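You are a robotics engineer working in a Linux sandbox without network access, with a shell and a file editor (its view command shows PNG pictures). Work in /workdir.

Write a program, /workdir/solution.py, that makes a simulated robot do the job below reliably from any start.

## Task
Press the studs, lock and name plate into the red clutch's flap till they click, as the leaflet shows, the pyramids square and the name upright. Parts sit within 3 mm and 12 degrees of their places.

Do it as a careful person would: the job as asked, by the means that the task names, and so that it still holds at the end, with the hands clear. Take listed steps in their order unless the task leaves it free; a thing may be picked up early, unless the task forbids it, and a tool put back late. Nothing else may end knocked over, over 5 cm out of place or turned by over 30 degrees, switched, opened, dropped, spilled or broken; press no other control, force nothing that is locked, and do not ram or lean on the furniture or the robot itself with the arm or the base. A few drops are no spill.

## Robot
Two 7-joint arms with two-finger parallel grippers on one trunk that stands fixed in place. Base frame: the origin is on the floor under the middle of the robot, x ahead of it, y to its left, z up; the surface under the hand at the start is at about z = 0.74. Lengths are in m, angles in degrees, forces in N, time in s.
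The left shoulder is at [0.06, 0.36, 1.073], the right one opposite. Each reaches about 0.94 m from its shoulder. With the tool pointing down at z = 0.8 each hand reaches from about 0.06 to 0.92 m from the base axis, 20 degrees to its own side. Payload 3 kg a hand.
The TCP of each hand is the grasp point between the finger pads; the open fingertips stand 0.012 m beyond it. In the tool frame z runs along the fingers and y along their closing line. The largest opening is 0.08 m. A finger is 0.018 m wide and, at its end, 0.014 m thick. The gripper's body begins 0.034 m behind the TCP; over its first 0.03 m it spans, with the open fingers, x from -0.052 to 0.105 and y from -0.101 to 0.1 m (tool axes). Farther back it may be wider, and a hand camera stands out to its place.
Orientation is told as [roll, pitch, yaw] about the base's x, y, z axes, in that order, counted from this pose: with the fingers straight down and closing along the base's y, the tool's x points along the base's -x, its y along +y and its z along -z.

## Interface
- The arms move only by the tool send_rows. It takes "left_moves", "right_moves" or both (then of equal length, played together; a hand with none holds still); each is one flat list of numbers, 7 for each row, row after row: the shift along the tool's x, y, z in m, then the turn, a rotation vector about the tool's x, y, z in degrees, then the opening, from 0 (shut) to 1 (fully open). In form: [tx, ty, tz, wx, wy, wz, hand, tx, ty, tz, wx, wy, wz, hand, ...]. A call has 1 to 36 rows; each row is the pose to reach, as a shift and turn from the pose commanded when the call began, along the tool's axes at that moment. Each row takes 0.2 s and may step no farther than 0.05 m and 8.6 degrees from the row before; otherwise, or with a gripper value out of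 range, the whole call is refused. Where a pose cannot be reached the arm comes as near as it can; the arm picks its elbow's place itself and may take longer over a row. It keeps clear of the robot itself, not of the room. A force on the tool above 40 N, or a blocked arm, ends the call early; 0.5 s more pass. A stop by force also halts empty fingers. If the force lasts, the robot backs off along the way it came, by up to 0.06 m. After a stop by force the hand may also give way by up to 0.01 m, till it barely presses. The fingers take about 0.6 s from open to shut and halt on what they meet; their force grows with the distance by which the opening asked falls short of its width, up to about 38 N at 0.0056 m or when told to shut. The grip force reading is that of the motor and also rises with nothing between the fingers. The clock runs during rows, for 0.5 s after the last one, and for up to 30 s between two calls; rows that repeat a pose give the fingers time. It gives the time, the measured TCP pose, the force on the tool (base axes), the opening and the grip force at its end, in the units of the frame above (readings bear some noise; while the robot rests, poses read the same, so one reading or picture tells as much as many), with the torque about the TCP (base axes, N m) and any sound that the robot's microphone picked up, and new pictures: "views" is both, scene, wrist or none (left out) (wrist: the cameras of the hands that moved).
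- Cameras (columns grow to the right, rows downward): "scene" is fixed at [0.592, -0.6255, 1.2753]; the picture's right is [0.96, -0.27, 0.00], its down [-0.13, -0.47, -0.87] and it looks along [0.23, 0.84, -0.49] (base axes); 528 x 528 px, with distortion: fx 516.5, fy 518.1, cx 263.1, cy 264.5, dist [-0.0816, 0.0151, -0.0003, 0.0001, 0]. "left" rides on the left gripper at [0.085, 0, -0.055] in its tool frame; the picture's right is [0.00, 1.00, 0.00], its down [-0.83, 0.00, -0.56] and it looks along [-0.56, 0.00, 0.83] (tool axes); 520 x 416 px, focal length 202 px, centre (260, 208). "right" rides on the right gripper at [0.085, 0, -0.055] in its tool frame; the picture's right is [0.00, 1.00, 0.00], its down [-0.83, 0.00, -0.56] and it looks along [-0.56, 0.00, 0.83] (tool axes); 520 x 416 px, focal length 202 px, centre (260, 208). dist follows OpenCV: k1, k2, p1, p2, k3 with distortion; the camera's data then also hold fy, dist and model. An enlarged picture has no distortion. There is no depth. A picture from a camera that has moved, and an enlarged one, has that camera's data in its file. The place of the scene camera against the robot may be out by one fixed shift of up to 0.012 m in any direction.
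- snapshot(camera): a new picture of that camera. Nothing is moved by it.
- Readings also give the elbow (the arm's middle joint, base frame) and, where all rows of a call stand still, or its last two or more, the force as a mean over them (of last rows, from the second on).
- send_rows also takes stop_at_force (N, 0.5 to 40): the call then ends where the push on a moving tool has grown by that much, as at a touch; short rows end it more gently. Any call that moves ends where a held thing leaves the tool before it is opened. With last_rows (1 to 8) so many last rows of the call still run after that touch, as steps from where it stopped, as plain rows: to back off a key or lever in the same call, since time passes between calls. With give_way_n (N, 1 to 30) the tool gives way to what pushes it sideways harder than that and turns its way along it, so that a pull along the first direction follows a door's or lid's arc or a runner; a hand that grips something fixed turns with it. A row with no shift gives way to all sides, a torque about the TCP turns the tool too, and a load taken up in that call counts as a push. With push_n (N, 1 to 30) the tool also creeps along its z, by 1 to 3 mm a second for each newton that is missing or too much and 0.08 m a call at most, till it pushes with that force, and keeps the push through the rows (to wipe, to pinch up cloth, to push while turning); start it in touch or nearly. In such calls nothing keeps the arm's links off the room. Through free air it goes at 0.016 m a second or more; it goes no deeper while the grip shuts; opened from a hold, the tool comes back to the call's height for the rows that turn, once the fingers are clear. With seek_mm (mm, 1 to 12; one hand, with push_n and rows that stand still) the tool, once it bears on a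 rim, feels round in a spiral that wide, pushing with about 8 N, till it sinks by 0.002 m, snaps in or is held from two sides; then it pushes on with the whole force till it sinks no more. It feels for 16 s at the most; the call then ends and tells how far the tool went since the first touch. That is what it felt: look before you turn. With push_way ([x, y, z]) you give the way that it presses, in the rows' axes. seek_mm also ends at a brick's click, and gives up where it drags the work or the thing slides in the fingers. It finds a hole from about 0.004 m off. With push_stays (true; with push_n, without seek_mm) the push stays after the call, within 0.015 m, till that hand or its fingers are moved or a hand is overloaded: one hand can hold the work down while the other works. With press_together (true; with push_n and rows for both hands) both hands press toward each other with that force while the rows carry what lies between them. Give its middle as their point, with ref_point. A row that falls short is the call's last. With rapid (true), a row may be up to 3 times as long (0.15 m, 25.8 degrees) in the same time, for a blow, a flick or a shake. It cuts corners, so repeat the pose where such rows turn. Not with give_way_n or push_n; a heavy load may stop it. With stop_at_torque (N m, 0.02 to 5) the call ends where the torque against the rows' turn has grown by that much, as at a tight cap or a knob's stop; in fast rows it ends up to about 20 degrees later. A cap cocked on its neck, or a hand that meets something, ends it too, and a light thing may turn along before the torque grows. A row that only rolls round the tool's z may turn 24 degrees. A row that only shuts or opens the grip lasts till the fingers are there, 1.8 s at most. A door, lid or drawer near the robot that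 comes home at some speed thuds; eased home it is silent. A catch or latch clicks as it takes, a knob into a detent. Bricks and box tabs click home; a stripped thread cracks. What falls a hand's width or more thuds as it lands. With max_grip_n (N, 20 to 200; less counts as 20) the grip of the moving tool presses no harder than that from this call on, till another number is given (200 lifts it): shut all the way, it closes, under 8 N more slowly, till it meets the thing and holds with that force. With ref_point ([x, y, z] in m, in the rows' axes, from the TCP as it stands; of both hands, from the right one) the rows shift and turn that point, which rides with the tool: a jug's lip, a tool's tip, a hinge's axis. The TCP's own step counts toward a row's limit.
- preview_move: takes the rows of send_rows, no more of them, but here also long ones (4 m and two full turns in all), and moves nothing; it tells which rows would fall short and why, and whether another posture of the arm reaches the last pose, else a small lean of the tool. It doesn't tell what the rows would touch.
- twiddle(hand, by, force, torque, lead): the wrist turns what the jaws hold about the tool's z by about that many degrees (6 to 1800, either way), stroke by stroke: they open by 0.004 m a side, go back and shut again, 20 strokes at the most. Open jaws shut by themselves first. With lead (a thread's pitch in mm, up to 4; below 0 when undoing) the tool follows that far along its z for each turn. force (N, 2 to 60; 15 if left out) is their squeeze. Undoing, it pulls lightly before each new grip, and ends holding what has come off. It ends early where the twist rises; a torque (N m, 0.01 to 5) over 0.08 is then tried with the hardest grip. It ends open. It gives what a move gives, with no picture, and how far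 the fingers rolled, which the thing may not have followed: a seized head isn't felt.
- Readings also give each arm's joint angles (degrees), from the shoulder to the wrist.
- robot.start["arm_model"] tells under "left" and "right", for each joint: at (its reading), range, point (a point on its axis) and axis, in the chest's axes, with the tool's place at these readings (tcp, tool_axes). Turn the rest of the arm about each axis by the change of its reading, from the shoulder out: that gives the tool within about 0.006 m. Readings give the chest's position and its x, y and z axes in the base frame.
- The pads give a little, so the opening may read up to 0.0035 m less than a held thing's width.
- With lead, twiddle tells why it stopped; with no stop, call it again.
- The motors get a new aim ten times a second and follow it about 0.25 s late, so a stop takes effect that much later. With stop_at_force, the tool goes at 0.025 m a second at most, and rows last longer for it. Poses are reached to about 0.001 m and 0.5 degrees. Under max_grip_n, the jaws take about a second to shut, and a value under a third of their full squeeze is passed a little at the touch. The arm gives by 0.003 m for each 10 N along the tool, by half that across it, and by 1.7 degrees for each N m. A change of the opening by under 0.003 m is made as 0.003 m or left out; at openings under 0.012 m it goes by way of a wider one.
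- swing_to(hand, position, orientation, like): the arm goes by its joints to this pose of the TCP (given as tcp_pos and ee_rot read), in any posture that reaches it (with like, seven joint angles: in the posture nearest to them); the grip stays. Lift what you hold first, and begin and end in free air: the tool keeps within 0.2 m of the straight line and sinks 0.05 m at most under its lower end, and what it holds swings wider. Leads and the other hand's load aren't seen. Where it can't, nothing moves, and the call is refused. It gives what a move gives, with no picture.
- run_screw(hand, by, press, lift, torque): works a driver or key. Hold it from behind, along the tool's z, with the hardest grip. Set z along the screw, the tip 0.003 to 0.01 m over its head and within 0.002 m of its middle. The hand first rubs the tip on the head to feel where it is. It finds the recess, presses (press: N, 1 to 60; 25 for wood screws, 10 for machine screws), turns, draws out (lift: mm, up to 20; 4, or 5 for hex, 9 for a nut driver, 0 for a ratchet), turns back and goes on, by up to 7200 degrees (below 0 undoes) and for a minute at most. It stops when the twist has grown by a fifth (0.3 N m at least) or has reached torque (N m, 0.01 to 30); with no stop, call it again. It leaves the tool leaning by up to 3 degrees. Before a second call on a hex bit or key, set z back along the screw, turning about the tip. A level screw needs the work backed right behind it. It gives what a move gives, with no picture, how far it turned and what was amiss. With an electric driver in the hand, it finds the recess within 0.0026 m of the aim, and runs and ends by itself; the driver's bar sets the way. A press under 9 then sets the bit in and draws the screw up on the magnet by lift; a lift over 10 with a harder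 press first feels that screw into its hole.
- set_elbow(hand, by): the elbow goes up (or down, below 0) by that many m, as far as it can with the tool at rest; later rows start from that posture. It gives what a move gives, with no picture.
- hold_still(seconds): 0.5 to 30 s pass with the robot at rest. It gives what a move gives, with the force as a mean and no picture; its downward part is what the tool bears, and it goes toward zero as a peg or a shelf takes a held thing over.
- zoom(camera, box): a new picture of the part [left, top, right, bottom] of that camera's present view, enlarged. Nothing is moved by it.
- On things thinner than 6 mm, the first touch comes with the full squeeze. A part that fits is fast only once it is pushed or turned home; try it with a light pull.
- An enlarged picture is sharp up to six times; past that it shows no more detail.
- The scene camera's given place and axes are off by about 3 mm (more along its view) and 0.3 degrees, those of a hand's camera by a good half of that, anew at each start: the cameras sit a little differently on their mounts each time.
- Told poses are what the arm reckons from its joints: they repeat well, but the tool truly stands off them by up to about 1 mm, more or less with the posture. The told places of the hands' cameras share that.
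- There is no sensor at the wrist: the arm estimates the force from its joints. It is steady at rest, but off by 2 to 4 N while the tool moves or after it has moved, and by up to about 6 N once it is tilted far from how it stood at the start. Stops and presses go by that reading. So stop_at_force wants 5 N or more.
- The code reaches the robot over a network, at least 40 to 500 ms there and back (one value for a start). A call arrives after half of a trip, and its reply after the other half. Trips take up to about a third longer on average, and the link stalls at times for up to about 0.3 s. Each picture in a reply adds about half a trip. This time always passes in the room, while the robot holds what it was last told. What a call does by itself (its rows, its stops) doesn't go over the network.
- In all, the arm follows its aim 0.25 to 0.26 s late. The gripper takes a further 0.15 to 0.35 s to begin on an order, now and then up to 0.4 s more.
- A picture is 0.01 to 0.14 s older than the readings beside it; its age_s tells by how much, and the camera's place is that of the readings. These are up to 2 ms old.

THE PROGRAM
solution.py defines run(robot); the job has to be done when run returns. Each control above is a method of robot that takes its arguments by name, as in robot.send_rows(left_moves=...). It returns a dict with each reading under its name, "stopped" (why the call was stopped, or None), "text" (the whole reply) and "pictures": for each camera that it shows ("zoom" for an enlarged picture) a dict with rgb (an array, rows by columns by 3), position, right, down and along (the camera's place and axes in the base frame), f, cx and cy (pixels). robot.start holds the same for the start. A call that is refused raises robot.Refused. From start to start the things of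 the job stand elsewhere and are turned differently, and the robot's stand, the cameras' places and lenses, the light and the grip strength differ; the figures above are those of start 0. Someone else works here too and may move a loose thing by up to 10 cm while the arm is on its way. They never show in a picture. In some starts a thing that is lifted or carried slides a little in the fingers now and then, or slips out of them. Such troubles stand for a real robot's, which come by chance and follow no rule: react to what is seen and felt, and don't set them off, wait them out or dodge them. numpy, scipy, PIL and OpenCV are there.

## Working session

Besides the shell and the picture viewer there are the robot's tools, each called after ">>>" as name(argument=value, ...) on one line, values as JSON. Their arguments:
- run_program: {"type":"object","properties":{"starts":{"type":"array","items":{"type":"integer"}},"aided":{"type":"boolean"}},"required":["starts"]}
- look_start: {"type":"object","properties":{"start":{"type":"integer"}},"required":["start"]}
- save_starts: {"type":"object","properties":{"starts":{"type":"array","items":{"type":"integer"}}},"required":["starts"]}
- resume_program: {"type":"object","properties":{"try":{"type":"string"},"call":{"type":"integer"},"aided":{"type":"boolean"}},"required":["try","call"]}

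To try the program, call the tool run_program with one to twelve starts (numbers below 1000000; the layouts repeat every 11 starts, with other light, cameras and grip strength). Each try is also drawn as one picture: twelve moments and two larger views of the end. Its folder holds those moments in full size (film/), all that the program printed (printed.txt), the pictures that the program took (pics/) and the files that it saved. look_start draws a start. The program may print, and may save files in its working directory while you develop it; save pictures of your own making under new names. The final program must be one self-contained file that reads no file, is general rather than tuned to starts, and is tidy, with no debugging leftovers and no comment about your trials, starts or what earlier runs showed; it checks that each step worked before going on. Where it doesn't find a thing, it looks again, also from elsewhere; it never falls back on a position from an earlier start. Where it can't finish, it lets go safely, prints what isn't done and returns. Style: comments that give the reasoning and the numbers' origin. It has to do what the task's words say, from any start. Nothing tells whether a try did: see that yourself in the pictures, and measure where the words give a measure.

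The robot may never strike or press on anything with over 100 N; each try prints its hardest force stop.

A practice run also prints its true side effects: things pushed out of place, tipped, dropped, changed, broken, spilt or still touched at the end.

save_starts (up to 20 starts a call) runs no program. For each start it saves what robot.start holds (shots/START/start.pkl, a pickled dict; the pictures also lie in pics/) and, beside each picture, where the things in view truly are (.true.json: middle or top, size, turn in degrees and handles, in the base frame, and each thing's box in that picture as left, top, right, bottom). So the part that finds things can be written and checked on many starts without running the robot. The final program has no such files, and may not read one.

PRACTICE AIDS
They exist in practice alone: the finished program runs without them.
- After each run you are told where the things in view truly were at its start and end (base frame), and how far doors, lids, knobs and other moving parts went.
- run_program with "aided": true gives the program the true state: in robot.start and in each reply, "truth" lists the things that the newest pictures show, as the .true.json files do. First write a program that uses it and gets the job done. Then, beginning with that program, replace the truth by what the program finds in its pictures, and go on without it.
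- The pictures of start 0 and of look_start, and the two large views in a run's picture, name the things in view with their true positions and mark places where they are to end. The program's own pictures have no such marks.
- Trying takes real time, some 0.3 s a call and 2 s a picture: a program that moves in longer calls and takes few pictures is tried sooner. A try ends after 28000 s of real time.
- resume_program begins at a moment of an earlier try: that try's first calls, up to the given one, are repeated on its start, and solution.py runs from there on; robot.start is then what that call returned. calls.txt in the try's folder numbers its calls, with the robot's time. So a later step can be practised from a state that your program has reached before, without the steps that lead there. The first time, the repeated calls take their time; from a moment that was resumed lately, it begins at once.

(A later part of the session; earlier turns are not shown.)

```bash
cd /workdir && cat p2_vision.py
```

```text
# ----------------------------------------------------------------------------------- seeing

# Edges of the fingers' camera side (tool frame, mm; y from the pad's face), measured in close
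# pictures: finger, then the two ends as (y, z). The brighter side is on the right of each as
# the picture shows it.
FINGER_EDGES = [(-1, (9.8, 9.1), (9.8, -4.8)), (1, (9.5, -4.8), (9.6, 9.4)),
                (-1, (14.8, -4.9), (14.8, 8.8)), (1, (14.5, 7.9), (14.6, -4.8)),
                (-1, (14.4, 9.8), (10.3, 9.9)), (1, (10.0, 10.1), (13.9, 10.2)),
                (-1, (8.0, -5.3), (1.0, -5.3)), (1, (0.8, -5.2), (7.8, -5.2))]
FINGER_SIDE = 8.8


def finger_blocks(opening):
    """Corners of boxes round the fingers' ends and shanks, in the tool's frame."""
    boxes = [((-9, 9), (0, 14.8), (-5.5, 11)), ((-10.5, 10.5), (8, 28), (-40, -5))]
    return [grid(*box) * [MM, side * MM, MM] + [0, side * opening / 2, 0] for side in (-1, 1) for box in boxes]


def climb(score, spans, counts):
    """The arguments within about +-spans that score best: a grid, then a simplex search."""
    spans = np.array(spans, float)
    best = max(grid(*[np.linspace(-1, 1, n) if n > 1 else [0] for n in counts]), key=lambda x: score(x * spans))
    simplex = best + np.vstack([np.zeros(len(spans)), np.diag(1.0 / np.array(counts))])
    found = minimize(lambda x: -score(x * spans), best, method="Nelder-Mead",
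                     bounds=[(-1.6, 2.1)] * len(spans),
                     options={"initial_simplex": simplex, "xatol": 0.01, "fatol": np.inf})
    return found.x * spans, -found.fun


def disc(width):
    return cv2.getStructuringElement(cv2.MORPH_ELLIPSE, (int(width) | 1,) * 2)


def blobs(mask):
    """The outlines of a mask's connected pieces."""
    return cv2.findContours(mask.astype(np.uint8), cv2.RETR_EXTERNAL, cv2.CHAIN_APPROX_NONE)[0]


class Picture:
    """A hand camera's picture, with the tool's pose and the camera's pose on the tool."""

    def __init__(self, shot, tool, mount, opening):
        self.rgb = cv2.GaussianBlur(shot["rgb"].astype(np.float32), (0, 0), 0.8)
        self.f, self.centre = shot["f"], np.array([shot["cx"], shot["cy"]])
        self.tool, self.camera, self.opening = tool, tool * mount, opening
        self.clear = np.ones(self.rgb.shape[:2], np.float32)    # 0 where the hand hides the scene
        body = grid((-0.03, 0.02), (-0.1, 0.1), (-0.036, -0.04))
        for block in finger_blocks(opening) + [body]:
            corners = self.project(tool(block)).round().astype(np.int32)
            cv2.fillConvexPoly(self.clear, cv2.convexHull(corners), 0)
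        self.clear = cv2.erode(self.clear, disc(2 * MM * self.scale(tool.p)))

    def project(self, points):
        q = (points - self.camera.p) @ self.camera.R
        return self.centre + self.f * q[..., :2] / q[..., 2:]

    def scale(self, point):
        """Pixels a metre at a point."""
        return self.f / ((point - self.camera.p) @ self.camera.R[:, 2])

    def on_level(self, pixels, z):
        q = (np.asarray(pixels, float) - self.centre) / self.f
        rays = np.concatenate([q, np.ones_like(q[..., :1])], -1) @ self.camera.R.T
        return self.camera.p + rays * (z - self.camera.p[2]) / rays[..., 2:]

    @staticmethod
    def sample(image, pixels):
        return map_coordinates(image, [pixels[..., 1] - 0.5, pixels[..., 0] - 0.5], order=1)

    def shows(self, points):
        return self.sample(self.clear, self.project(np.atleast_2d(points))) > 0.99

    def mask(self, colour):
        """Ratios of the channels, which hold in any light. The leather has over three times more
        red than green. Gold has a third as much blue as green, even where it mirrors the mat or
        the leather, and the wooden rails have two thirds."""
        r, g, b = self.rgb.transpose(2, 0, 1) + 4
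        most, least = self.rgb.max(2) + 4, self.rgb.min(2) + 4
        usual = np.median(most)
        found = {"red": r > 2.2 * g,
                 "gold": (g > 2.1 * b) & (r > g) & (r < 1.9 * g) & (g > 0.3 * usual),
                 "golden": g > 1.9 * b,
                 "black": (most < 0.45 * usual) & (least > 0.67 * most),
                 "silver": (least > 0.75 * most) & (least > 0.8 * usual)}[colour]
        return (found & (self.clear > 0)).astype(np.uint8)


def camera_shift(picture):
    """How far the camera sits from its told place on the tool, from its view of the fingers.
    The jaws' opening is the yardstick for the distance."""
    grey = np.sqrt(picture.rgb.mean(2))
    edges = np.array([np.linspace([FINGER_SIDE, side * a[0], a[1]], [FINGER_SIDE, side * b[0], b[1]], 12)
                      * MM + [0, side * picture.opening / 2, 0] for side, a, b in FINGER_EDGES])
    ends = picture.project(picture.tool(edges[:, [0, -1]]))
    along = ends[:, 1] - ends[:, 0]
    right = (along[:, ::-1] * [-1, 1] / np.linalg.norm(along, axis=1)[:, None])[:, None]
    across = np.array([0.3, 0.3, 0.9])[:, None, None, None] * MM * picture.scale(picture.tool.p) * right

    def score(shift):
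        pixels = picture.project(picture.tool(edges - shift))
        return (picture.sample(grey, pixels + across) - picture.sample(grey, pixels - across)).mean()

    return climb(score, [6 * MM] * 3, [13] * 3)


def find_clutch(picture, z):
    """The largest red patch as (area, pose), x across the clutch; None if there is none."""
    best = None
    for blob in blobs(cv2.morphologyEx(picture.mask("red"), cv2.MORPH_OPEN, disc(5))):
        plan = picture.on_level(blob[:, 0] + 0.5, z)[:, :2].astype(np.float32)
        area = cv2.contourArea(plan)
        # A third of the clutch is more than any red drawing on the leaflet.
        if area > CLUTCH[0] * CLUTCH[1] / 3 and (best is None or area > best[0]):
            middle, (a, b), slant = cv2.minAreaRect(plan)
            best = area, level([*middle, z], wrap(slant + 90 * (a > b), 180))
    return best


def find_holes(picture, z):
    """Pixels of the dark round spots of a hole's size that have leather all round them."""
    red = picture.rgb[..., 0]
    width = HOLE * picture.scale(np.array([*picture.tool.p[:2], z]))
    leather = cv2.morphologyEx(red, cv2.MORPH_CLOSE, np.ones((int(2.2 * width) | 1,) * 2))
    around, found = picture.mask("red").astype(np.float32), []
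    for blob in blobs(red < 0.55 * leather):
        moments = cv2.moments(blob)
        if moments["m00"] < 4:
            continue
        pixel = np.array([moments["m10"], moments["m01"]]) / moments["m00"] + 0.5
        point = picture.on_level(pixel, z)
        reach = np.linalg.norm(picture.on_level(blob[:, 0] + 0.5, z) - point, axis=1)
        if (0.3 * HOLE < reach.mean() < 0.65 * HOLE and reach.std() < 0.15 * reach.mean()
                and picture.sample(around, picture.project(point + ring(3.5, 0))).mean() > 0.8):
            found.append(pixel)
    return np.array(found).reshape(-1, 2)


def fit_flap(picture, guess, leeway):
    """The flap's pose from the holes in view, and the indices of those holes.

    The holes are 28 mm or more apart, so each seen hole is tried as each hole near it and the
    shift that explains the most wins. What few holes leave open stays as guessed."""
    pixels = find_holes(picture, guess.p[2])
    if not len(pixels):
        return guess, []
    offsets = picture.on_level(pixels, guess.p[2])[:, None] - guess(HOLES)[None]
    shifts = [s for s in offsets.reshape(-1, 3) if np.linalg.norm(s) < leeway]
    if not shifts:
        return guess, []

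    def misses(shift):
        return np.linalg.norm(offsets - shift, axis=2)

    shift = min(shifts, key=lambda s: np.minimum(misses(s).min(1), 9 * MM).sum() + 0.1 * np.linalg.norm(s))
    index, good = misses(shift).argmin(1), misses(shift).min(1) < 9 * MM

    def posed(x):
        return level(guess.p + x[:3] * MM, guess.yaw + x[3])

    def errors(x):
        seen = picture.project(posed(x)(HOLES[index[good]])) - pixels[good]
        return np.r_[seen.ravel() / picture.scale(guess.p) / MM, 0.05 * x[2], 0.1 * x[3]]

    x = least_squares(errors, np.r_[shift / MM, 0], loss="soft_l1", f_scale=0.5).x
    return posed(x), list(index[good])


GRAIN = 0.3 * MM    # a Sight's pixel
SLACK = 24          # grains by which a Sight lets a part lie off its middle

# A polished face shows the part's own colour only if it mirrors the room, and not the table.
# For each colour: its mask; the least upward part of a mirrored ray that brings the colour out;
# how surely the colour is due outside the part, on the other faces and on those; and the weight
# of colour against edges.
LOOKS = {"black": ("black", -1.0, (0, 0.6, 0.6), 0.1),
         "gold": ("golden", -0.3, (0, 0.6, 1.0), 0.1),
         "silver": ("silver", 0.3, (0, 0.03, 0.3), 0.05)}


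class Sight:
    """A picture's small square round a part, which tells how well a pose of the part fits it."""

    def __init__(self, picture, kind, point, blocks=()):
        self.picture, self.kind = picture, kind
        self.size = int(2.6 * max(kind.half[1], 12 * MM) / GRAIN) + 2 * SLACK
        self.step = picture.scale(point) * GRAIN
        self.corner = picture.project(point) - self.step * self.size / 2
        pixels = self.corner + self.step * np.moveaxis(np.mgrid[:self.size, :self.size][::-1], 0, -1)
        seen = picture.sample(picture.clear, pixels)
        if blocks:
            rays = np.array([picture.on_level(pixels, point[2] + rise * MM) for rise in range(4, 46, 3)])
            seen *= ~buried(rays, blocks).any(0)
        colour, self.mirrored, due, weight = LOOKS[kind.colour]
        self.due = np.float32(due)
        coloured = picture.sample(picture.mask(colour).astype(np.float32), pixels)
        if kind is NAME:    # close the lettering
            coloured = cv2.morphologyEx(coloured, cv2.MORPH_CLOSE, disc(2.5 * MM / GRAIN))
        # How much of an edge runs through each grain, for eight directions of its normal. Faint
        # edges count nearly as much as strong ones; specks and flat colour count against.
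        tone = np.dstack([picture.sample(np.log(picture.rgb[..., k] + 8), pixels) for k in range(3)])
        down, right = np.gradient(cv2.GaussianBlur(tone, (0, 0), 1), axis=(0, 1))
        steps = np.array([np.linalg.norm(right * np.cos(a) + down * np.sin(a), axis=2)
                          for a in np.arange(8, dtype=np.float32) * np.pi / 8])
        steps /= steps + 0.06
        self.edges = (steps - 0.7 * np.roll(steps, 4, axis=0) - 0.2) * seen
        self.gains = [weight * coloured * seen, weight * (coloured - 1) * seen, -0.1 * steps.max(0) * seen]
        self.rgb = np.exp(tone) - 8  # DEV

    def project(self, points):
        return (self.picture.project(points) - self.corner) / self.step

    def fill(self, image, points, value):
        cv2.fillConvexPoly(image, cv2.convexHull((16 * self.project(points)).astype(np.int32)), value, shift=4)

    def areas(self, pose):
        """Images of where the colour may show, where it is due, and where the plain underside
        allows no edges: that is what tells a part on its head from an upright one."""
        faces, plain = np.zeros((2, self.size, self.size), np.uint8)
        ray = pose.p - self.picture.camera.p
        ray /= np.linalg.norm(ray)
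        for solid in self.kind.solids:
            normals = solid.normals @ pose.R.T
            bright = (normals @ ray < 0) & (ray[2] - 2 * (normals @ ray) * normals[:, 2] > self.mirrored)
            self.fill(faces, pose(solid.points), 1)
            if bright.any():
                self.fill(faces, pose(solid.points[solid.faces[bright].ravel()]), 2)
        if ray @ pose.R[:, 2] > 0:
            self.fill(plain, pose(slab(*self.kind.half / MM - 1.5, max(self.kind.corner / MM - 1.5, 0), 0)), 1)
            for pin, hole in zip(self.kind.pins, self.kind.holes):
                self.fill(plain, pose(hole + (pin.points - hole) * [1.6, 1.6, 1.1]), 0)
        return np.float32(faces > 0), self.due[faces], np.float32(plain)

    def lines(self, pose):
        """Direction, row, column and length of each piece of edge that the camera sees."""
        eye = pose.inverse()(self.picture.camera.p)
        eye /= np.linalg.norm(eye)
        ends = []
        for solid in self.kind.solids:
            pieces = solid.shown(eye)
            for other in self.kind.solids:
                if other is not solid:
                    pieces = pieces[~other.hides(solid.middles[pieces], eye)]
            ends.append([solid.middles[pieces], solid.middles[pieces] + solid.lengths[pieces]])
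        middles, ahead = self.project(pose(np.hstack(ends)))
        along = (ahead - middles).T
        return (np.round(bearing(along) / 22.5) + 4) % 8, middles[:, 1], middles[:, 0], np.hypot(*along)

    def score(self, pose):
        *where, length = self.lines(pose)
        return (map_coordinates(self.edges, where, order=1) @ length
                + sum(np.vdot(gain, area) for gain, area in zip(self.gains, self.areas(pose))))

    def scores(self, pose, shifts):
        """The scores of a pose at many small shifts at once."""
        table = sum(cv2.matchTemplate(np.float32(gain), area[SLACK:-SLACK, SLACK:-SLACK], cv2.TM_CCORR)
                    for gain, area in zip(self.gains, self.areas(pose)))
        *where, length = self.lines(pose)
        windows = np.lib.stride_tricks.sliding_window_view(self.edges, table.shape, (1, 2))
        way, row, column = np.round(where).astype(int)
        last = windows.shape[1] - 1
        table += np.tensordot(np.float32(length), windows[way, (row - SLACK).clip(0, last), (column - SLACK).clip(0, last)], 1)
        at = (self.project(pose.p + shifts) - self.project(pose.p)).round().astype(int).clip(-SLACK, SLACK)
        return table[at[:, 1] + SLACK, at[:, 0] + SLACK]


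def fit_pose(sights, guesses, leeway, turns):
    """The pose that fits the sights best, and the fit for each grain of the part's outline.

    Each guess is tried at all shifts within the leeway along x, y and z. The best few that
    differ are then refined, turning by about so many degrees round the part's own axes."""
    shifts = grid(*[np.linspace(-most, most, 2 * round(most / (0.6 * MM)) + 1) for most in leeway])
    spans = np.r_[np.minimum(leeway, 0.7 * MM), turns]
    tried, seeds = [], []
    for guess in guesses:
        scores = sum(sight.scores(guess, shifts) for sight in sights)
        tried.append((scores.max(), guess.moved(shifts[scores.argmax()])))
    for _, pose in sorted(tried, key=lambda pair: -pair[0]):
        if len(seeds) < 7 and all(angle(pose.R[:, 2], seed.R[:, 2]) > 22 for seed in seeds):
            seeds.append(pose)

    def refined(seed):
        def posed(free):
            x = np.zeros(6)
            x[spans > 0] = free
            return Pose(seed(CORE) + x[:3], seed.R @ spin(x[3:])) * Pose(-CORE, np.eye(3))

        free, score = climb(lambda free: sum(sight.score(posed(free)) for sight in sights),
                            spans[spans > 0], [1] * np.count_nonzero(spans))
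        return posed(free), score / len(sights) / (8 * np.mean(sights[0].kind.half) / GRAIN)

    return max(map(refined, seeds), key=lambda pair: pair[1])


def fit_near(picture, kind, guess, leeway=4 * MM, yaw=10):
    """A part's pose at the guess's height and tilt, and its fit."""
    yaws = range(-yaw, yaw + 1, 5) if kind.repeat else [0]
    return fit_pose([Sight(picture, kind, guess(CORE))], [guess * level([0, 0, 0], a) for a in yaws],
                    (leeway, leeway, 0), (0, 0, 3 if kind.repeat else 0))


def fit_lying(pictures, kind, point, blocks):
    """A part's pose however it lies, from several sides, and its fit."""
    sights = [Sight(picture, kind, point, blocks) for picture in pictures]
    guesses = [Pose(point, turn("yz", [tilt, yaw])) * Pose(-CORE, np.eye(3))
               for tilt in range(0, 181, 15) for yaw in range(0, 360, 12)]
    pose, fit = fit_pose(sights, guesses, [5 * MM] * 3, (8, 8, 8 if kind.repeat else 0))
    if angle(pose.R[:, 2], UP) < 8:     # no part rests at a slight tilt
        pose = level(pose.p, pose.yaw)
    if kind is NAME and not reads_upright(pictures[0], pose):
        pose = pose * level([0, 0, 0], 180)
    return pose, fit


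def reads_upright(picture, pose):
    """Whether the name plate's lettering matches its pose better than the other way round."""
    x, y = np.meshgrid(np.linspace(4.2, -4.2, 24), np.linspace(23.8, -23.8, 144), indexing="ij")
    field = pose(np.stack([x * MM, y * MM, np.full(x.shape, SHOULDER)], -1))
    seen = -picture.sample(picture.rgb[..., 0], picture.project(field))
    text = cv2.putText(np.zeros((80, 480), np.uint8), "MORVESKO", (10, 65), cv2.FONT_HERSHEY_SIMPLEX, 2, 255, 7)
    left, top, width, height = cv2.boundingRect(text)
    text = cv2.resize(text[top:top + height, left:left + width], x.shape[::-1]).astype(np.float32)
    text = cv2.GaussianBlur(text, (0, 0), 2.5)
    return ((seen - seen.mean()) * (text - text[::-1, ::-1])).sum() > 0


def find_parts(picture, z):
    """The upright parts whose undersides are at this height, told apart by colour and size."""
    found = []
    pixel = MM * picture.scale(picture.on_level(np.array(picture.clear.shape[::-1]) / 2, z))
    for colour in LOOKS:
        mask = cv2.morphologyEx(picture.mask(colour), cv2.MORPH_CLOSE, disc(2.5 * pixel))
        mask = cv2.drawContours(mask, blobs(mask), -1, 1, cv2.FILLED)
        for blob in blobs(cv2.morphologyEx(mask, cv2.MORPH_OPEN, disc(6 * pixel))):
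            plan = picture.on_level(blob[:, 0] + 0.5, z + SHOULDER)[:, :2].astype(np.float32)
            middle, (a, b), slant = cv2.minAreaRect(plan)
            for kind in STEPS:
                sizes = np.sort([a, b]) - 2 * kind.half
                if kind.colour != colour or sizes.min() < -6 * MM or sizes.max() > 6 * MM:
                    continue
                yaw = wrap(slant + 90 * (a > b), min(kind.repeat, 180)) if kind.repeat else 0
                pose, fit = fit_near(picture, kind, level([*middle, z], yaw), 5 * MM, 40 if kind is PYRAMID else 10)
                if kind is NAME and not reads_upright(picture, pose):
                    pose = level(pose.p, pose.yaw + 180)
                if picture.shows(pose(kind.points)).all():
                    found.append((Part(kind, pose), fit))
    return found
```

```bash
cd /workdir && cat p3_arm.py p4_plan.py
```

```text
# ------------------------------------------------------------------------------------ hands

FULL = 0.08                             # the largest opening
TOE = np.array([-9 * MM, 0, 12 * MM])   # the pads' lowest corner when the hand leans
DOWN_VIEW = 34                          # at this lean the camera looks straight down
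TOUCH = 5                               # the least force that the moving arm can tell


def lean(heading, tilt):
    """Tool axes with the fingers leaning toward the heading and the camera on that side."""
    return turn("z", heading) @ turn("y", -tilt) @ np.diag([1.0, -1.0, -1.0])


def steps_between(start, end, pace):
    """Poses of the rows from start to end: pace m and 8 degrees apart at the most."""
    change = start.inverse() * end
    spin = Rotation.from_matrix(change.R).as_rotvec(degrees=True)
    count = int(np.ceil(max(1, np.linalg.norm(change.p) / pace, np.linalg.norm(spin) / 8)))
    return [start * Pose(change.p * k / count, Rotation.from_rotvec(spin * k / count, degrees=True).as_matrix())
            for k in range(1, count + 1)]


class Hand:
    """One arm. Rows count from the commanded pose, which no reading tells: `aim` tracks it."""

    def __init__(self, robot, name):
        self.robot, self.name, self.side = robot, name, 1 if name == "left" else -1
        self.shoulder = np.add(robot.start["chest position"], robot.start["arm_model"][name]["point"][0])
        self.offset = np.zeros(3)       # what the told TCP lacks, as found by touch
        self.note(robot.start)
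        self.aim, self.gap = self.tool, FULL
        self.lens = robot.start["pictures"][name]
        axes = np.column_stack([self.lens[axis] for axis in ("right", "down", "along")])
        self.mount = self.tool.inverse() * Pose(self.lens["position"], Rotation.from_matrix(axes).as_matrix())

    def note(self, reply):
        angles = Rotation.from_euler("xyz", reply[self.name + "_ee_rot"], degrees=True)
        self.tool = Pose(self.offset + reply[self.name + "_tcp_pos"], angles.as_matrix() @ np.diag([-1.0, 1.0, -1.0]))
        self.opening, self.stopped = reply[self.name + "_opening"], reply["stopped"]
        self.clicked = any(line.startswith("heard") and ("snap" in line or "click" in line)
                           for line in reply["text"].splitlines())

    def send(self, poses, **options):
        """Play rows through these poses; False if something stopped them."""
        for first in range(0, len(poses), 36):
            chunk, rows = poses[first:first + 36], []
            for pose in chunk:
                change = self.aim.inverse() * pose
                rows += [*change.p, *Rotation.from_matrix(change.R).as_rotvec(degrees=True), self.gap / FULL]
            self.note(self.robot.send_rows(**{self.name + "_moves": [float(v) for v in rows]}, **options))
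            self.aim = self.tool if self.stopped else chunk[-1]
            if self.stopped:
                return False
        return True

    def glide(self, *poses, pace=0.04):
        """Through free air by way of the poses, and make sure of arriving."""
        for _ in range(3):
            rows = []
            for pose in poses:      # the arm lags by a row, so a repeated row keeps each corner
                rows += steps_between(rows[-1] if rows else self.aim, pose, pace) + [pose]
            if not self.send(rows):
                raise Trouble(f"the {self.name} hand was stopped: {self.stopped}")
            # Friction leaves the tool half a millimetre off at random; more than that means
            # that `aim` has drifted from the commanded pose.
            miss = np.linalg.norm(self.tool.p - self.aim.p)
            self.aim = steps_between(self.aim, self.tool, np.inf)[-1] if miss > 2 * MM else self.halfway()
            if miss <= 2 * MM:
                return
            poses = poses[-1:]
        raise Trouble(f"the {self.name} hand does not get to {poses[0].p.round(3)}")

    def halfway(self):
        spin = Rotation.from_matrix(self.tool.R @ self.aim.R.T).as_rotvec()
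        return Pose((self.aim.p + self.tool.p) / 2, Rotation.from_rotvec(spin / 2).as_matrix() @ self.aim.R)

    def travel(self, pose, height):
        """Up to this height if need be, across, and down to the pose."""
        over = [end.moved(UP * (height - end.p[2])) for end in (self.aim, pose) if end.p[2] < height - MM]
        self.glide(*over, pose)

    def feel(self, pose, force, pace=2 * MM):
        """Slowly toward the pose; True if it met this force on the way."""
        return not self.send(steps_between(self.aim, pose, pace), stop_at_force=force)

    def grip(self, gap):
        self.gap = gap
        self.send([self.aim])

    def look(self, point=None, width=None):
        """A picture: the whole view, or enlarged to show this width round a point."""
        if point is None:
            shot = self.robot.snapshot(camera=self.name)["pictures"][self.name]
        else:
            x, y, depth = (self.tool * self.mount).inverse()(point)
            size = np.array(self.lens["rgb"].shape[1::-1])
            half = size / 2 * min(1, self.lens["f"] * width / depth / size[0])
            middle = np.clip(self.lens["f"] * np.array([x, y]) / depth + [self.lens["cx"], self.lens["cy"]],
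                             half, size - half)
            box = [float(v) for v in np.r_[middle - half, middle + half]]
            shot = self.robot.zoom(camera=self.name, box=box)["pictures"]["zoom"]
        return Picture(shot, self.tool, self.mount, self.opening)

    def calibrate(self):
        """The camera is up to 2 mm from where it is told to be: as much as a hole is wide."""
        shift, _ = camera_shift(self.look(self.tool.p, 0.13))
        self.mount = self.mount.moved(shift)

    def correct(self, shift):
        self.offset, self.tool, self.aim = self.offset + shift, self.tool.moved(shift), self.aim.moved(shift)

    def reaches(self, pose):
        """The arm's model: the wrist lies 0.207 m back along the tool and 0.088 m off its axis,
        and within 0.719 m of the shoulder, less a reserve for pressing. The last joint ends
        35 degrees inward of the arm's direction."""
        along, out = pose.R[:, 2], pose.p - self.shoulder
        across = out - (out @ along) * along
        wrist = out - 0.207 * along - 0.088 * across / np.linalg.norm(across)
        outward = self.side * wrap(bearing(pose.R[:, 0]) - bearing(out))
        return np.linalg.norm(wrist) < 0.711 and -35 <= outward <= 65


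# --------------------------------------------------------------------------------- planning

# More lean reaches farther, but leaves less of the pads on a part's 5 mm shoulder.
TILTS = (20, 23, 26, 29, 32)
WIDE, NARROW = 8 * MM, 3.5 * MM     # opening beyond a part's width: on a rail, and on the flap


def grip_pose(kind, seat, heading, tilt):
    """The tool's pose for a part that stands at seat. The pads' lowest corner stays 1.5 mm over
    what the part stands on, and just behind its middle, so that they meet the shoulder."""
    R = lean(heading, tilt)
    return Pose(seat + 1.5 * MM * UP - (len(kind.pins) + 1) * MM * toward(heading) - R @ TOE, R)


def hand_points(gap):
    """Points on the fingertips and on the underside of the gripper's body, in the tool's frame."""
    def grid(*axes):
        return np.array(list(itertools.product(*axes))) * MM

    tip = grid(np.linspace(-9, 9, 7), gap / 2 / MM + np.linspace(0, 14.8, 5), (12, 6, 0))
    return np.vstack([tip, tip * [1, -1, 1], grid((-30, -15, 0, 15, 30), np.linspace(-101, 101, 25), [-34]),
                      grid([-52], np.linspace(-30, 30, 7), [-34])])


def clearance(points, blocks):
    """The least distance of points from blocks, each (pose, half sizes, corner radius, height)."""
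    least = np.inf
    for pose, half, corner, height in blocks:
        local = pose.inverse()(points)
        beside = np.linalg.norm(np.maximum(np.abs(local[:, :2]) - half + corner, 0), axis=1) - corner
        least = min(least, np.hypot(np.maximum(beside, 0), np.maximum(local[:, 2] - height, 0)).min())
    return least


@dataclass(eq=False)
class Leg:
    """One hand's carry of a part to a place. Headings count from the yaw of each."""
    hand: Hand
    tilt: float
    take: float
    give: float
    place: Place
    cost: float


class Planner:
    """Finds which hand takes which part where, and how it has to be held."""

    def __init__(self, hands, flap, parts, places):
        self.hands, self.flap, self.parts, self.places = hands, flap, parts, places
        self.known = {}

    def stances(self, kind, site, hand, tilt):
        """{heading: cost} of the grips that work at a site, which is a part or a place."""
        if (site, hand, tilt) in self.known:
            return self.known[site, hand, tilt]
        seat = site.pose if isinstance(site, Part) else self.flap * site.on_flap
        blocks = [(part.pose, part.kind.half, part.kind.corner, part.kind.height) for part in self.parts
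                  if 5 * MM < apart(part.pose.p, seat.p) < 0.15]
        on_flap = seat.p[2] > self.flap.p[2] - 5 * MM
        if not on_flap:
            blocks.append((self.flap * level([-FLAP_SHIFT, 0, 0]), np.array(CLUTCH) / 2, 0, 0))
        points, found = hand_points(2 * kind.half[1] + (NARROW if on_flap else WIDE)), {}
        for heading in range(-180, 180, {0: 5, 90: 90}.get(kind.repeat, 180)):
            tool = grip_pose(kind, seat.p, seat.yaw + heading, tilt)
            if hand.reaches(tool) and (room := clearance(tool(points), blocks)) > 1.2 * MM:
                askew = wrap(seat.yaw + heading - bearing(seat.p - hand.shoulder))
                found[heading] = max(0, 4 - room / MM) + (askew / 40) ** 2
        self.known[site, hand, tilt] = found
        return found

    def leg(self, kind, start, place):
        """The best single carry, or None. The lean is the same at both ends: the pins stay upright."""
        legs = []
        for hand, tilt in itertools.product(self.hands, TILTS):
            takes, gives = (self.stances(kind, site, hand, tilt) for site in (start, place))
            legs += [Leg(hand, tilt, take, give, place, 6 + ((tilt - 20) / 3) ** 2 + takes[take] + gives[give])
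                     for take in takes for give in gives if not kind.repeat or (take - give) % kind.repeat == 0]
        return min(legs, key=lambda leg: leg.cost, default=None)

    def routes(self, part, place):
        """Straight there, or by way of free holes where the other hand takes the part over."""
        yield [self.leg(part.kind, part, place)]
        for stop in self.places:
            if stop is not place and not stop.part and (stop.kind is part.kind or len(stop.kind.pins) > 1
                                                        and stop.kind.pins == part.kind.pins):
                yield [self.leg(part.kind, part, stop), self.leg(part.kind, stop, place)]

    def next_route(self, kind):
        """(part, legs) for the hardest open place, while the easy ones can still serve as stops."""
        def cost(choice):
            return sum(leg.cost for leg in choice[1])

        best = []
        for place in self.places:
            if place.kind is kind and not (place.part and place.part.home):
                parts = [part for part in self.parts if part.kind is kind and not part.home
                         and place.part in (None, part)]
                choices = [(part, legs) for part in parts for legs in self.routes(part, place) if all(legs)]
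                best += sorted(choices, key=cost)[:1]
        if not best:
            raise Trouble(f"no {kind.name} can be brought to its place")
        return max(best, key=cost)
```

```bash
cd /workdir && cat p5_job.py devtail.py
```

```text
# ---------------------------------------------------------------------------------- the job

CRUISE = 46 * MM    # TCP over the flap at which a carried pin clears the lock by 7 mm
HOVER = 28 * MM     # from this far over its goal a hand sees it past the fingers
PROUD = 1.2 * MM    # a part stands this high in the flap's holes till it is pressed
RAILS = (0.016, 0.235)  # the middle of the rails at either end, from the holes' middle


class Job:
    def __init__(self, robot):
        self.hands = [Hand(robot, "left"), Hand(robot, "right")]
        self.flap, self.parts = None, []
        self.places = [Place(kind, level([x, y, 0])) for kind in STEPS for x, y in kind.places]

    # -- getting about

    def park(self, hand):
        """Back from the board and out to the hand's own side, clear of the other arm's work."""
        y = hand.side * max(0.34, hand.side * self.flap.p[1] + 0.38)
        spot = Pose(np.array([self.flap.p[0] - 0.24, y, self.flap.p[2] + 0.14]), lean(0, TILTS[0]))
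        if np.linalg.norm(hand.aim.p - spot.p) > 0.02:
            hand.travel(spot, self.flap.p[2] + CRUISE)

    def bring(self, hand, pose):
        for other in self.hands:
            if other is not hand:
                self.park(other)
        hand.travel(pose, self.flap.p[2] + CRUISE)

    def view(self, point):
        """A picture from 0.15 m straight over a point, past the open fingers of the nearer hand."""
        hand = min(self.hands, key=lambda hand: apart(hand.shoulder, point))
        heading = wrap(self.flap.yaw, 180)
        spot = point - 0.055 * toward(heading) + 0.062 * UP
        spot[2] = max(spot[2], self.flap.p[2] + CRUISE)
        hand.gap = FULL
        self.bring(hand, Pose(spot, lean(heading, DOWN_VIEW)))
        return hand.look(point, 0.235)

    # -- finding things

    def survey(self):
        """Turn the hands round, each camera by the outer side, and find the clutch from high up."""
        for x, y in ((0.66, 0.25), (0.5, 0.2), (0.6, 0.45)):
            found = []
            for hand in self.hands:
                spot = Pose(np.array([x, hand.side * y, TABLE + 0.26]), lean(0, DOWN_VIEW))
                if hand.aim.R[0, 0] < 0:
                    hand.glide(Pose((hand.aim.p + spot.p) / 2, lean(90 * hand.side, 0)), spot)
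                    hand.calibrate()
                else:
                    hand.glide(spot)
                found.append(find_clutch(hand.look(), TABLE + FLAP_OVER_TABLE))
            if any(found):
                self.flap = max(filter(None, found), key=lambda clutch: clutch[0])[1]
                return
        raise Trouble("the clutch is not to be seen")

    def find_flap(self):
        """A picture of the whole flap, whose pose is set from it."""
        for back in (0, 0.02, -0.02):
            picture = self.view(self.flap([back, 0, 0]))
            clutch = find_clutch(picture, self.flap.p[2])
            if clutch:
                flap, holes = fit_flap(picture, clutch[1], 0.02)
                note("flap", picture, flap=flap, holes=len(holes))  # DEV
                if len(holes) >= 5:
                    self.flap = flap
                    return picture
                self.flap = clutch[1]
        raise Trouble("the flap's holes are not to be seen")

    def touch_flap(self):
        """Pictures give the flap's height to 2 mm and each arm errs by up to 1 mm: too much for
        a 5 mm shoulder. So each hand touches the flap, between the rows of holes."""
        heights = {}
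        for hand in self.hands:
            R = lean(wrap(self.flap.yaw, 180), TILTS[0])
            spot = Pose(self.flap.p + R @ [0, -hand.side * 0.07, 0] - 0.015 * toward(bearing(R[:, 0])) - R @ TOE, R)
            hand.gap = 0.02
            self.bring(hand, spot.moved(8 * MM * UP))
            if not hand.feel(spot.moved(-12 * MM * UP), TOUCH):
                raise Trouble("the flap is not where it was seen")
            heights[hand] = hand.tool(TOE)[2]
            hand.glide(spot.moved(12 * MM * UP))
        note("heights", seen=self.flap.p[2] * 1000, felt=np.array(list(heights.values())) * 1000)  # DEV
        self.flap.p[2] = np.mean(list(heights.values()))
        for hand, height in heights.items():
            hand.correct((self.flap.p[2] - height) * UP)

    def find_loose_parts(self):
        for shift in (0, 0.05, -0.03):
            for end in (1, -1):
                picture = self.view(self.flap([RAILS[0], end * (RAILS[1] + shift), -FLAP_OVER_RAIL]))
                for part in find_parts(picture, self.flap.p[2] - FLAP_OVER_RAIL):
                    if all(apart(part.pose.p, known.pose.p) > 10 * MM for known in self.parts):
                        self.parts.append(part)
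                note("rails", picture, count=len(self.parts))  # DEV
            if all(sum(part.kind is kind for part in self.parts) >= len(kind.places) for kind in STEPS):
                return

    def follow_flap(self, picture, place):
        """The clutch lies loose between its blocks, so every press may shift it a little. What
        counts is the line of sight to the place, at the height that was felt."""
        flap, holes = fit_flap(picture, self.flap, 10 * MM)
        seen = flap(place.on_flap.p)
        self.flap = flap.moved(picture.on_level(picture.project(seen), self.flap.p[2]) - seen)
        for place in self.places:
            if place.part:
                rise = 0 if place.part.home else PROUD
                place.part.pose = self.flap * place.on_flap.moved(rise * UP)
        return flap, holes

    # -- one carry

    def take(self, part, leg):
        """Grip a part where it stands and draw it out. Returns its origin in the tool's frame."""
        hand, kind = leg.hand, part.kind
        stand = next((place for place in self.places if place.part is part), None)
        hand.gap = 2 * kind.half[1] + WIDE
        self.bring(hand, grip_pose(kind, part.pose.p + HOVER * UP, part.pose.yaw + leg.take, leg.tilt))
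        picture = hand.look(part.pose.p, 0.1)
        seen = fit_standing(picture, kind, part.pose)
        note("take", picture, kind=kind, part=seen, was=part.pose, filled=picture.filled(kind, seen))  # DEV
        if picture.filled(kind, seen) < 0.3:
            raise Trouble(f"the {kind.name} is not where it was")
        part.pose = seen
        if stand:
            hand.grip(2 * kind.half[1] + NARROW + MM)
        if hand.feel(grip_pose(kind, seen.p, seen.yaw + leg.take, leg.tilt), 2 * TOUCH, 4 * MM):
            raise Trouble(f"the fingers met something on the way to the {kind.name}")
        hand.grip(0)
        if abs(hand.opening - 2 * kind.half[1] + 1.3 * MM) > 2 * MM:
            raise Trouble(f"the fingers did not close on the {kind.name}")
        if stand:
            stand.part = None
        held = hand.tool.inverse()(seen.p) * [1, 0, 1]
        note("gripped", hand.look(hand.tool.p, 0.1), kind=kind, part=seen, held=held)  # DEV
        hand.aim = Pose(hand.tool.p, hand.aim.R)
        hand.glide(hand.aim.moved(12 * MM * UP), pace=6 * MM)
        return held

    def give(self, part, leg, held):
        """Set the held part's pins into the holes of its place."""
        hand, kind = leg.hand, part.kind

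        def tool_at(goal, rise):
            R = lean(goal.yaw + leg.give, leg.tilt)
            return Pose(goal.p + rise * UP - R @ held, R)

        goal = self.flap * leg.place.on_flap
        self.bring(hand, tool_at(goal, HOVER + 2 * MM).moved(-(kind.half[0] - 6 * MM) * toward(goal.yaw + leg.give)))
        picture = hand.look(hand.tool(held) + 0.01 * hand.tool.R[:, 0], 0.12)
        flap, holes = self.follow_flap(picture, leg.place)
        goal = self.flap * leg.place.on_flap
        note("give", picture, kind=kind, part=Pose(hand.tool(held), goal.R), flap=self.flap, z=flap.p[2] * 1000, holes=len(holes), held=held)  # DEV
        hand.glide(tool_at(goal, PIN + 3 * MM), pace=10 * MM)
        near = hand.tool(held) - goal.p  # DEV
        hand.feel(tool_at(goal, -3 * MM), TOUCH)
        height = hand.tool(held)[2] - goal.p[2]
        note("touch", near=near * 1000, at=(hand.tool(held) - goal.p) * 1000, stopped=bool(hand.stopped))  # DEV
        if height > (PIN + PROUD) / 2:
            way = hand.aim.R.T @ -UP
            hand.send([hand.aim] * 5, push_n=9, push_way=[float(v) for v in way], seek_mm=4)
            hand.aim = hand.tool
            height = hand.tool(held)[2] - goal.p[2]
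            note("seek", at=(hand.tool(held) - goal.p) * 1000, text=True)  # DEV
            if height > (PIN + PROUD) / 2:
                raise Trouble(f"the {kind.name} did not find its hole")
        leg.place.part, part.pose = part, goal.moved(PROUD * UP)

    def press(self, part, hand):
        """The stretched arm is stiffer along itself than upward, so a press straight down would
        also shove the clutch away: aim a little toward the shoulder."""
        way = -UP - 0.05 * toward(bearing(hand.tool.p - hand.shoulder))
        before = hand.tool.p  # DEV
        hand.feel(hand.aim.moved(30 * MM * way), part.kind.press, 2.5 * MM)
        note("press", moved=(hand.tool.p - before) * 1000, click=hand.clicked, force=True)  # DEV
        part.home = hand.clicked

    def let_go(self, part, hand):
        """Open by little, as the neighbours are close, and rise with no load on the part."""
        hand.aim = hand.tool
        hand.grip(2 * part.kind.half[1] + NARROW)
        hand.glide(hand.aim.moved(12 * MM * UP), pace=6 * MM)

    def fit(self, kind):
        part, legs = Planner(self.hands, self.flap, self.parts, self.places).next_route(kind)
        for leg in legs:
            note("LEG", kind=kind, hand=leg.hand.name, tilt=leg.tilt, take=leg.take, give=leg.give, to=leg.place.on_flap.p[:2] * 1000)  # DEV
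            self.give(part, leg, self.take(part, leg))
            if leg is legs[-1]:
                self.press(part, leg.hand)
            self.let_go(part, leg.hand)
        if not part.home:
            raise Trouble(f"the {kind.name} did not click")


def run(robot):
    robot = watched(robot)  # DEV
    job = Job(robot)
    try:
        job.survey()
        job.find_flap()
        job.touch_flap()
        job.find_loose_parts()
        for kind in STEPS:
            for _ in kind.places:
                job.fit(kind)
        note("end", job.view(job.flap.p))  # DEV
        for hand in job.hands:
            job.park(hand)
    except (Trouble, robot.Refused) as trouble:
        print("Not finished:", trouble)
        for hand in job.hands:  # DEV
            note("trouble", hand.look(), text=True)  # DEV
    robot.save()  # DEV


# ---- development logging
import pickle
np.set_printoptions(precision=1, suppress=True, linewidth=220)
LOG, WATCH, TEXT = [], [], []


def say(*a):
    TEXT.append(" ".join(str(x) for x in a))
    open("log.txt", "a").write(TEXT[-1] + "\n")


class watched:
    def __init__(s, robot):
        s.robot, s.start, s.Refused, s.truth, s.calls, s.last, s.shot = robot, robot.start, robot.Refused, [], 0, robot.start, None
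        WATCH[:] = [s]

    def __getattr__(s, name):
        def call(**kw):
            r = getattr(s.robot, name)(**kw)
            s.calls += 1
            if r.get("pictures"):
                s.truth = r.get("truth", [])
                s.shot = list(r["pictures"].values())[0]
            if "time" in r and name not in ("zoom", "snapshot"):
                s.last = r
                extra = [l for l in r["text"].split("\n") if not l.startswith(("left_", "right_", "time", "chest", "left joints", "right joints", "stops so far"))
                         and "changed by as much as was asked" not in l and l != "heard: snap"]
                if extra:
                    say(f"   [{s.calls}] {r['time']}", extra)
            return r
        return call

    def save(s):
        pickle.dump(LOG, open("log.pkl", "wb"))


def note(tag, picture=None, **kw):
    w = WATCH[0]
    out, rec = [], dict(tag=tag, call=w.calls, time=w.last["time"])
    for k, v in kw.items():
        if k == "text":
            continue
        if k == "force":
            out.append(f"F={w.last['left_contact_force']},{w.last['right_contact_force']}")
            continue
        if isinstance(v, Kind):
            v = v.name
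        if isinstance(v, Pose):
            rec[k] = (v.p, v.R)
            out.append(f"{k}={v.p * 1000}/{wrap(v.yaw):.1f}")
            continue
        rec[k] = v
        out.append(f"{k}={v * 1000 if k == 'held' else round(v, 2) if isinstance(v, float) else v}")
    if picture is not None:
        shot = {k: v for k, v in w.shot.items() if k != "rgb"}
        shot["jpg"] = cv2.imencode(".jpg", w.shot["rgb"][..., ::-1], [cv2.IMWRITE_JPEG_QUALITY, 97, cv2.IMWRITE_JPEG_SAMPLING_FACTOR, cv2.IMWRITE_JPEG_SAMPLING_FACTOR_444])[1]
        mount = picture.tool.inverse() * picture.camera
        rec.update(shot=shot, tool=(picture.tool.p, picture.tool.R), mount=(mount.p, mount.R), opening=picture.opening, truth=w.truth)
        if "part" in kw and w.truth:
            T = [t for t in w.truth if t["name"] == kw["kind"].name]
            if T:
                t = min(T, key=lambda t: np.linalg.norm(np.array(t["centre"]) - kw["part"].p))
                base = np.array([*t["centre"][:2], t["foot_top_z"][0] + PIN])
                out.append(f"TRUE-part={(base - kw['part'].p) * 1000} yaw {t['yaw']} tilt {t['tilt']}")
        if "flap" in kw and w.truth:
            for t in w.truth:
                if t["name"] == "box clutch":
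                    out.append(f"TRUE-flap={(np.array([t['centre'][0] + .009, t['centre'][1], t['foot_top_z'][1]]) - kw['flap'].p) * 1000} yaw {t['yaw']}")
    LOG.append(rec)
    say(f"[{w.calls}] {w.last['time']} {tag}", *out)
```

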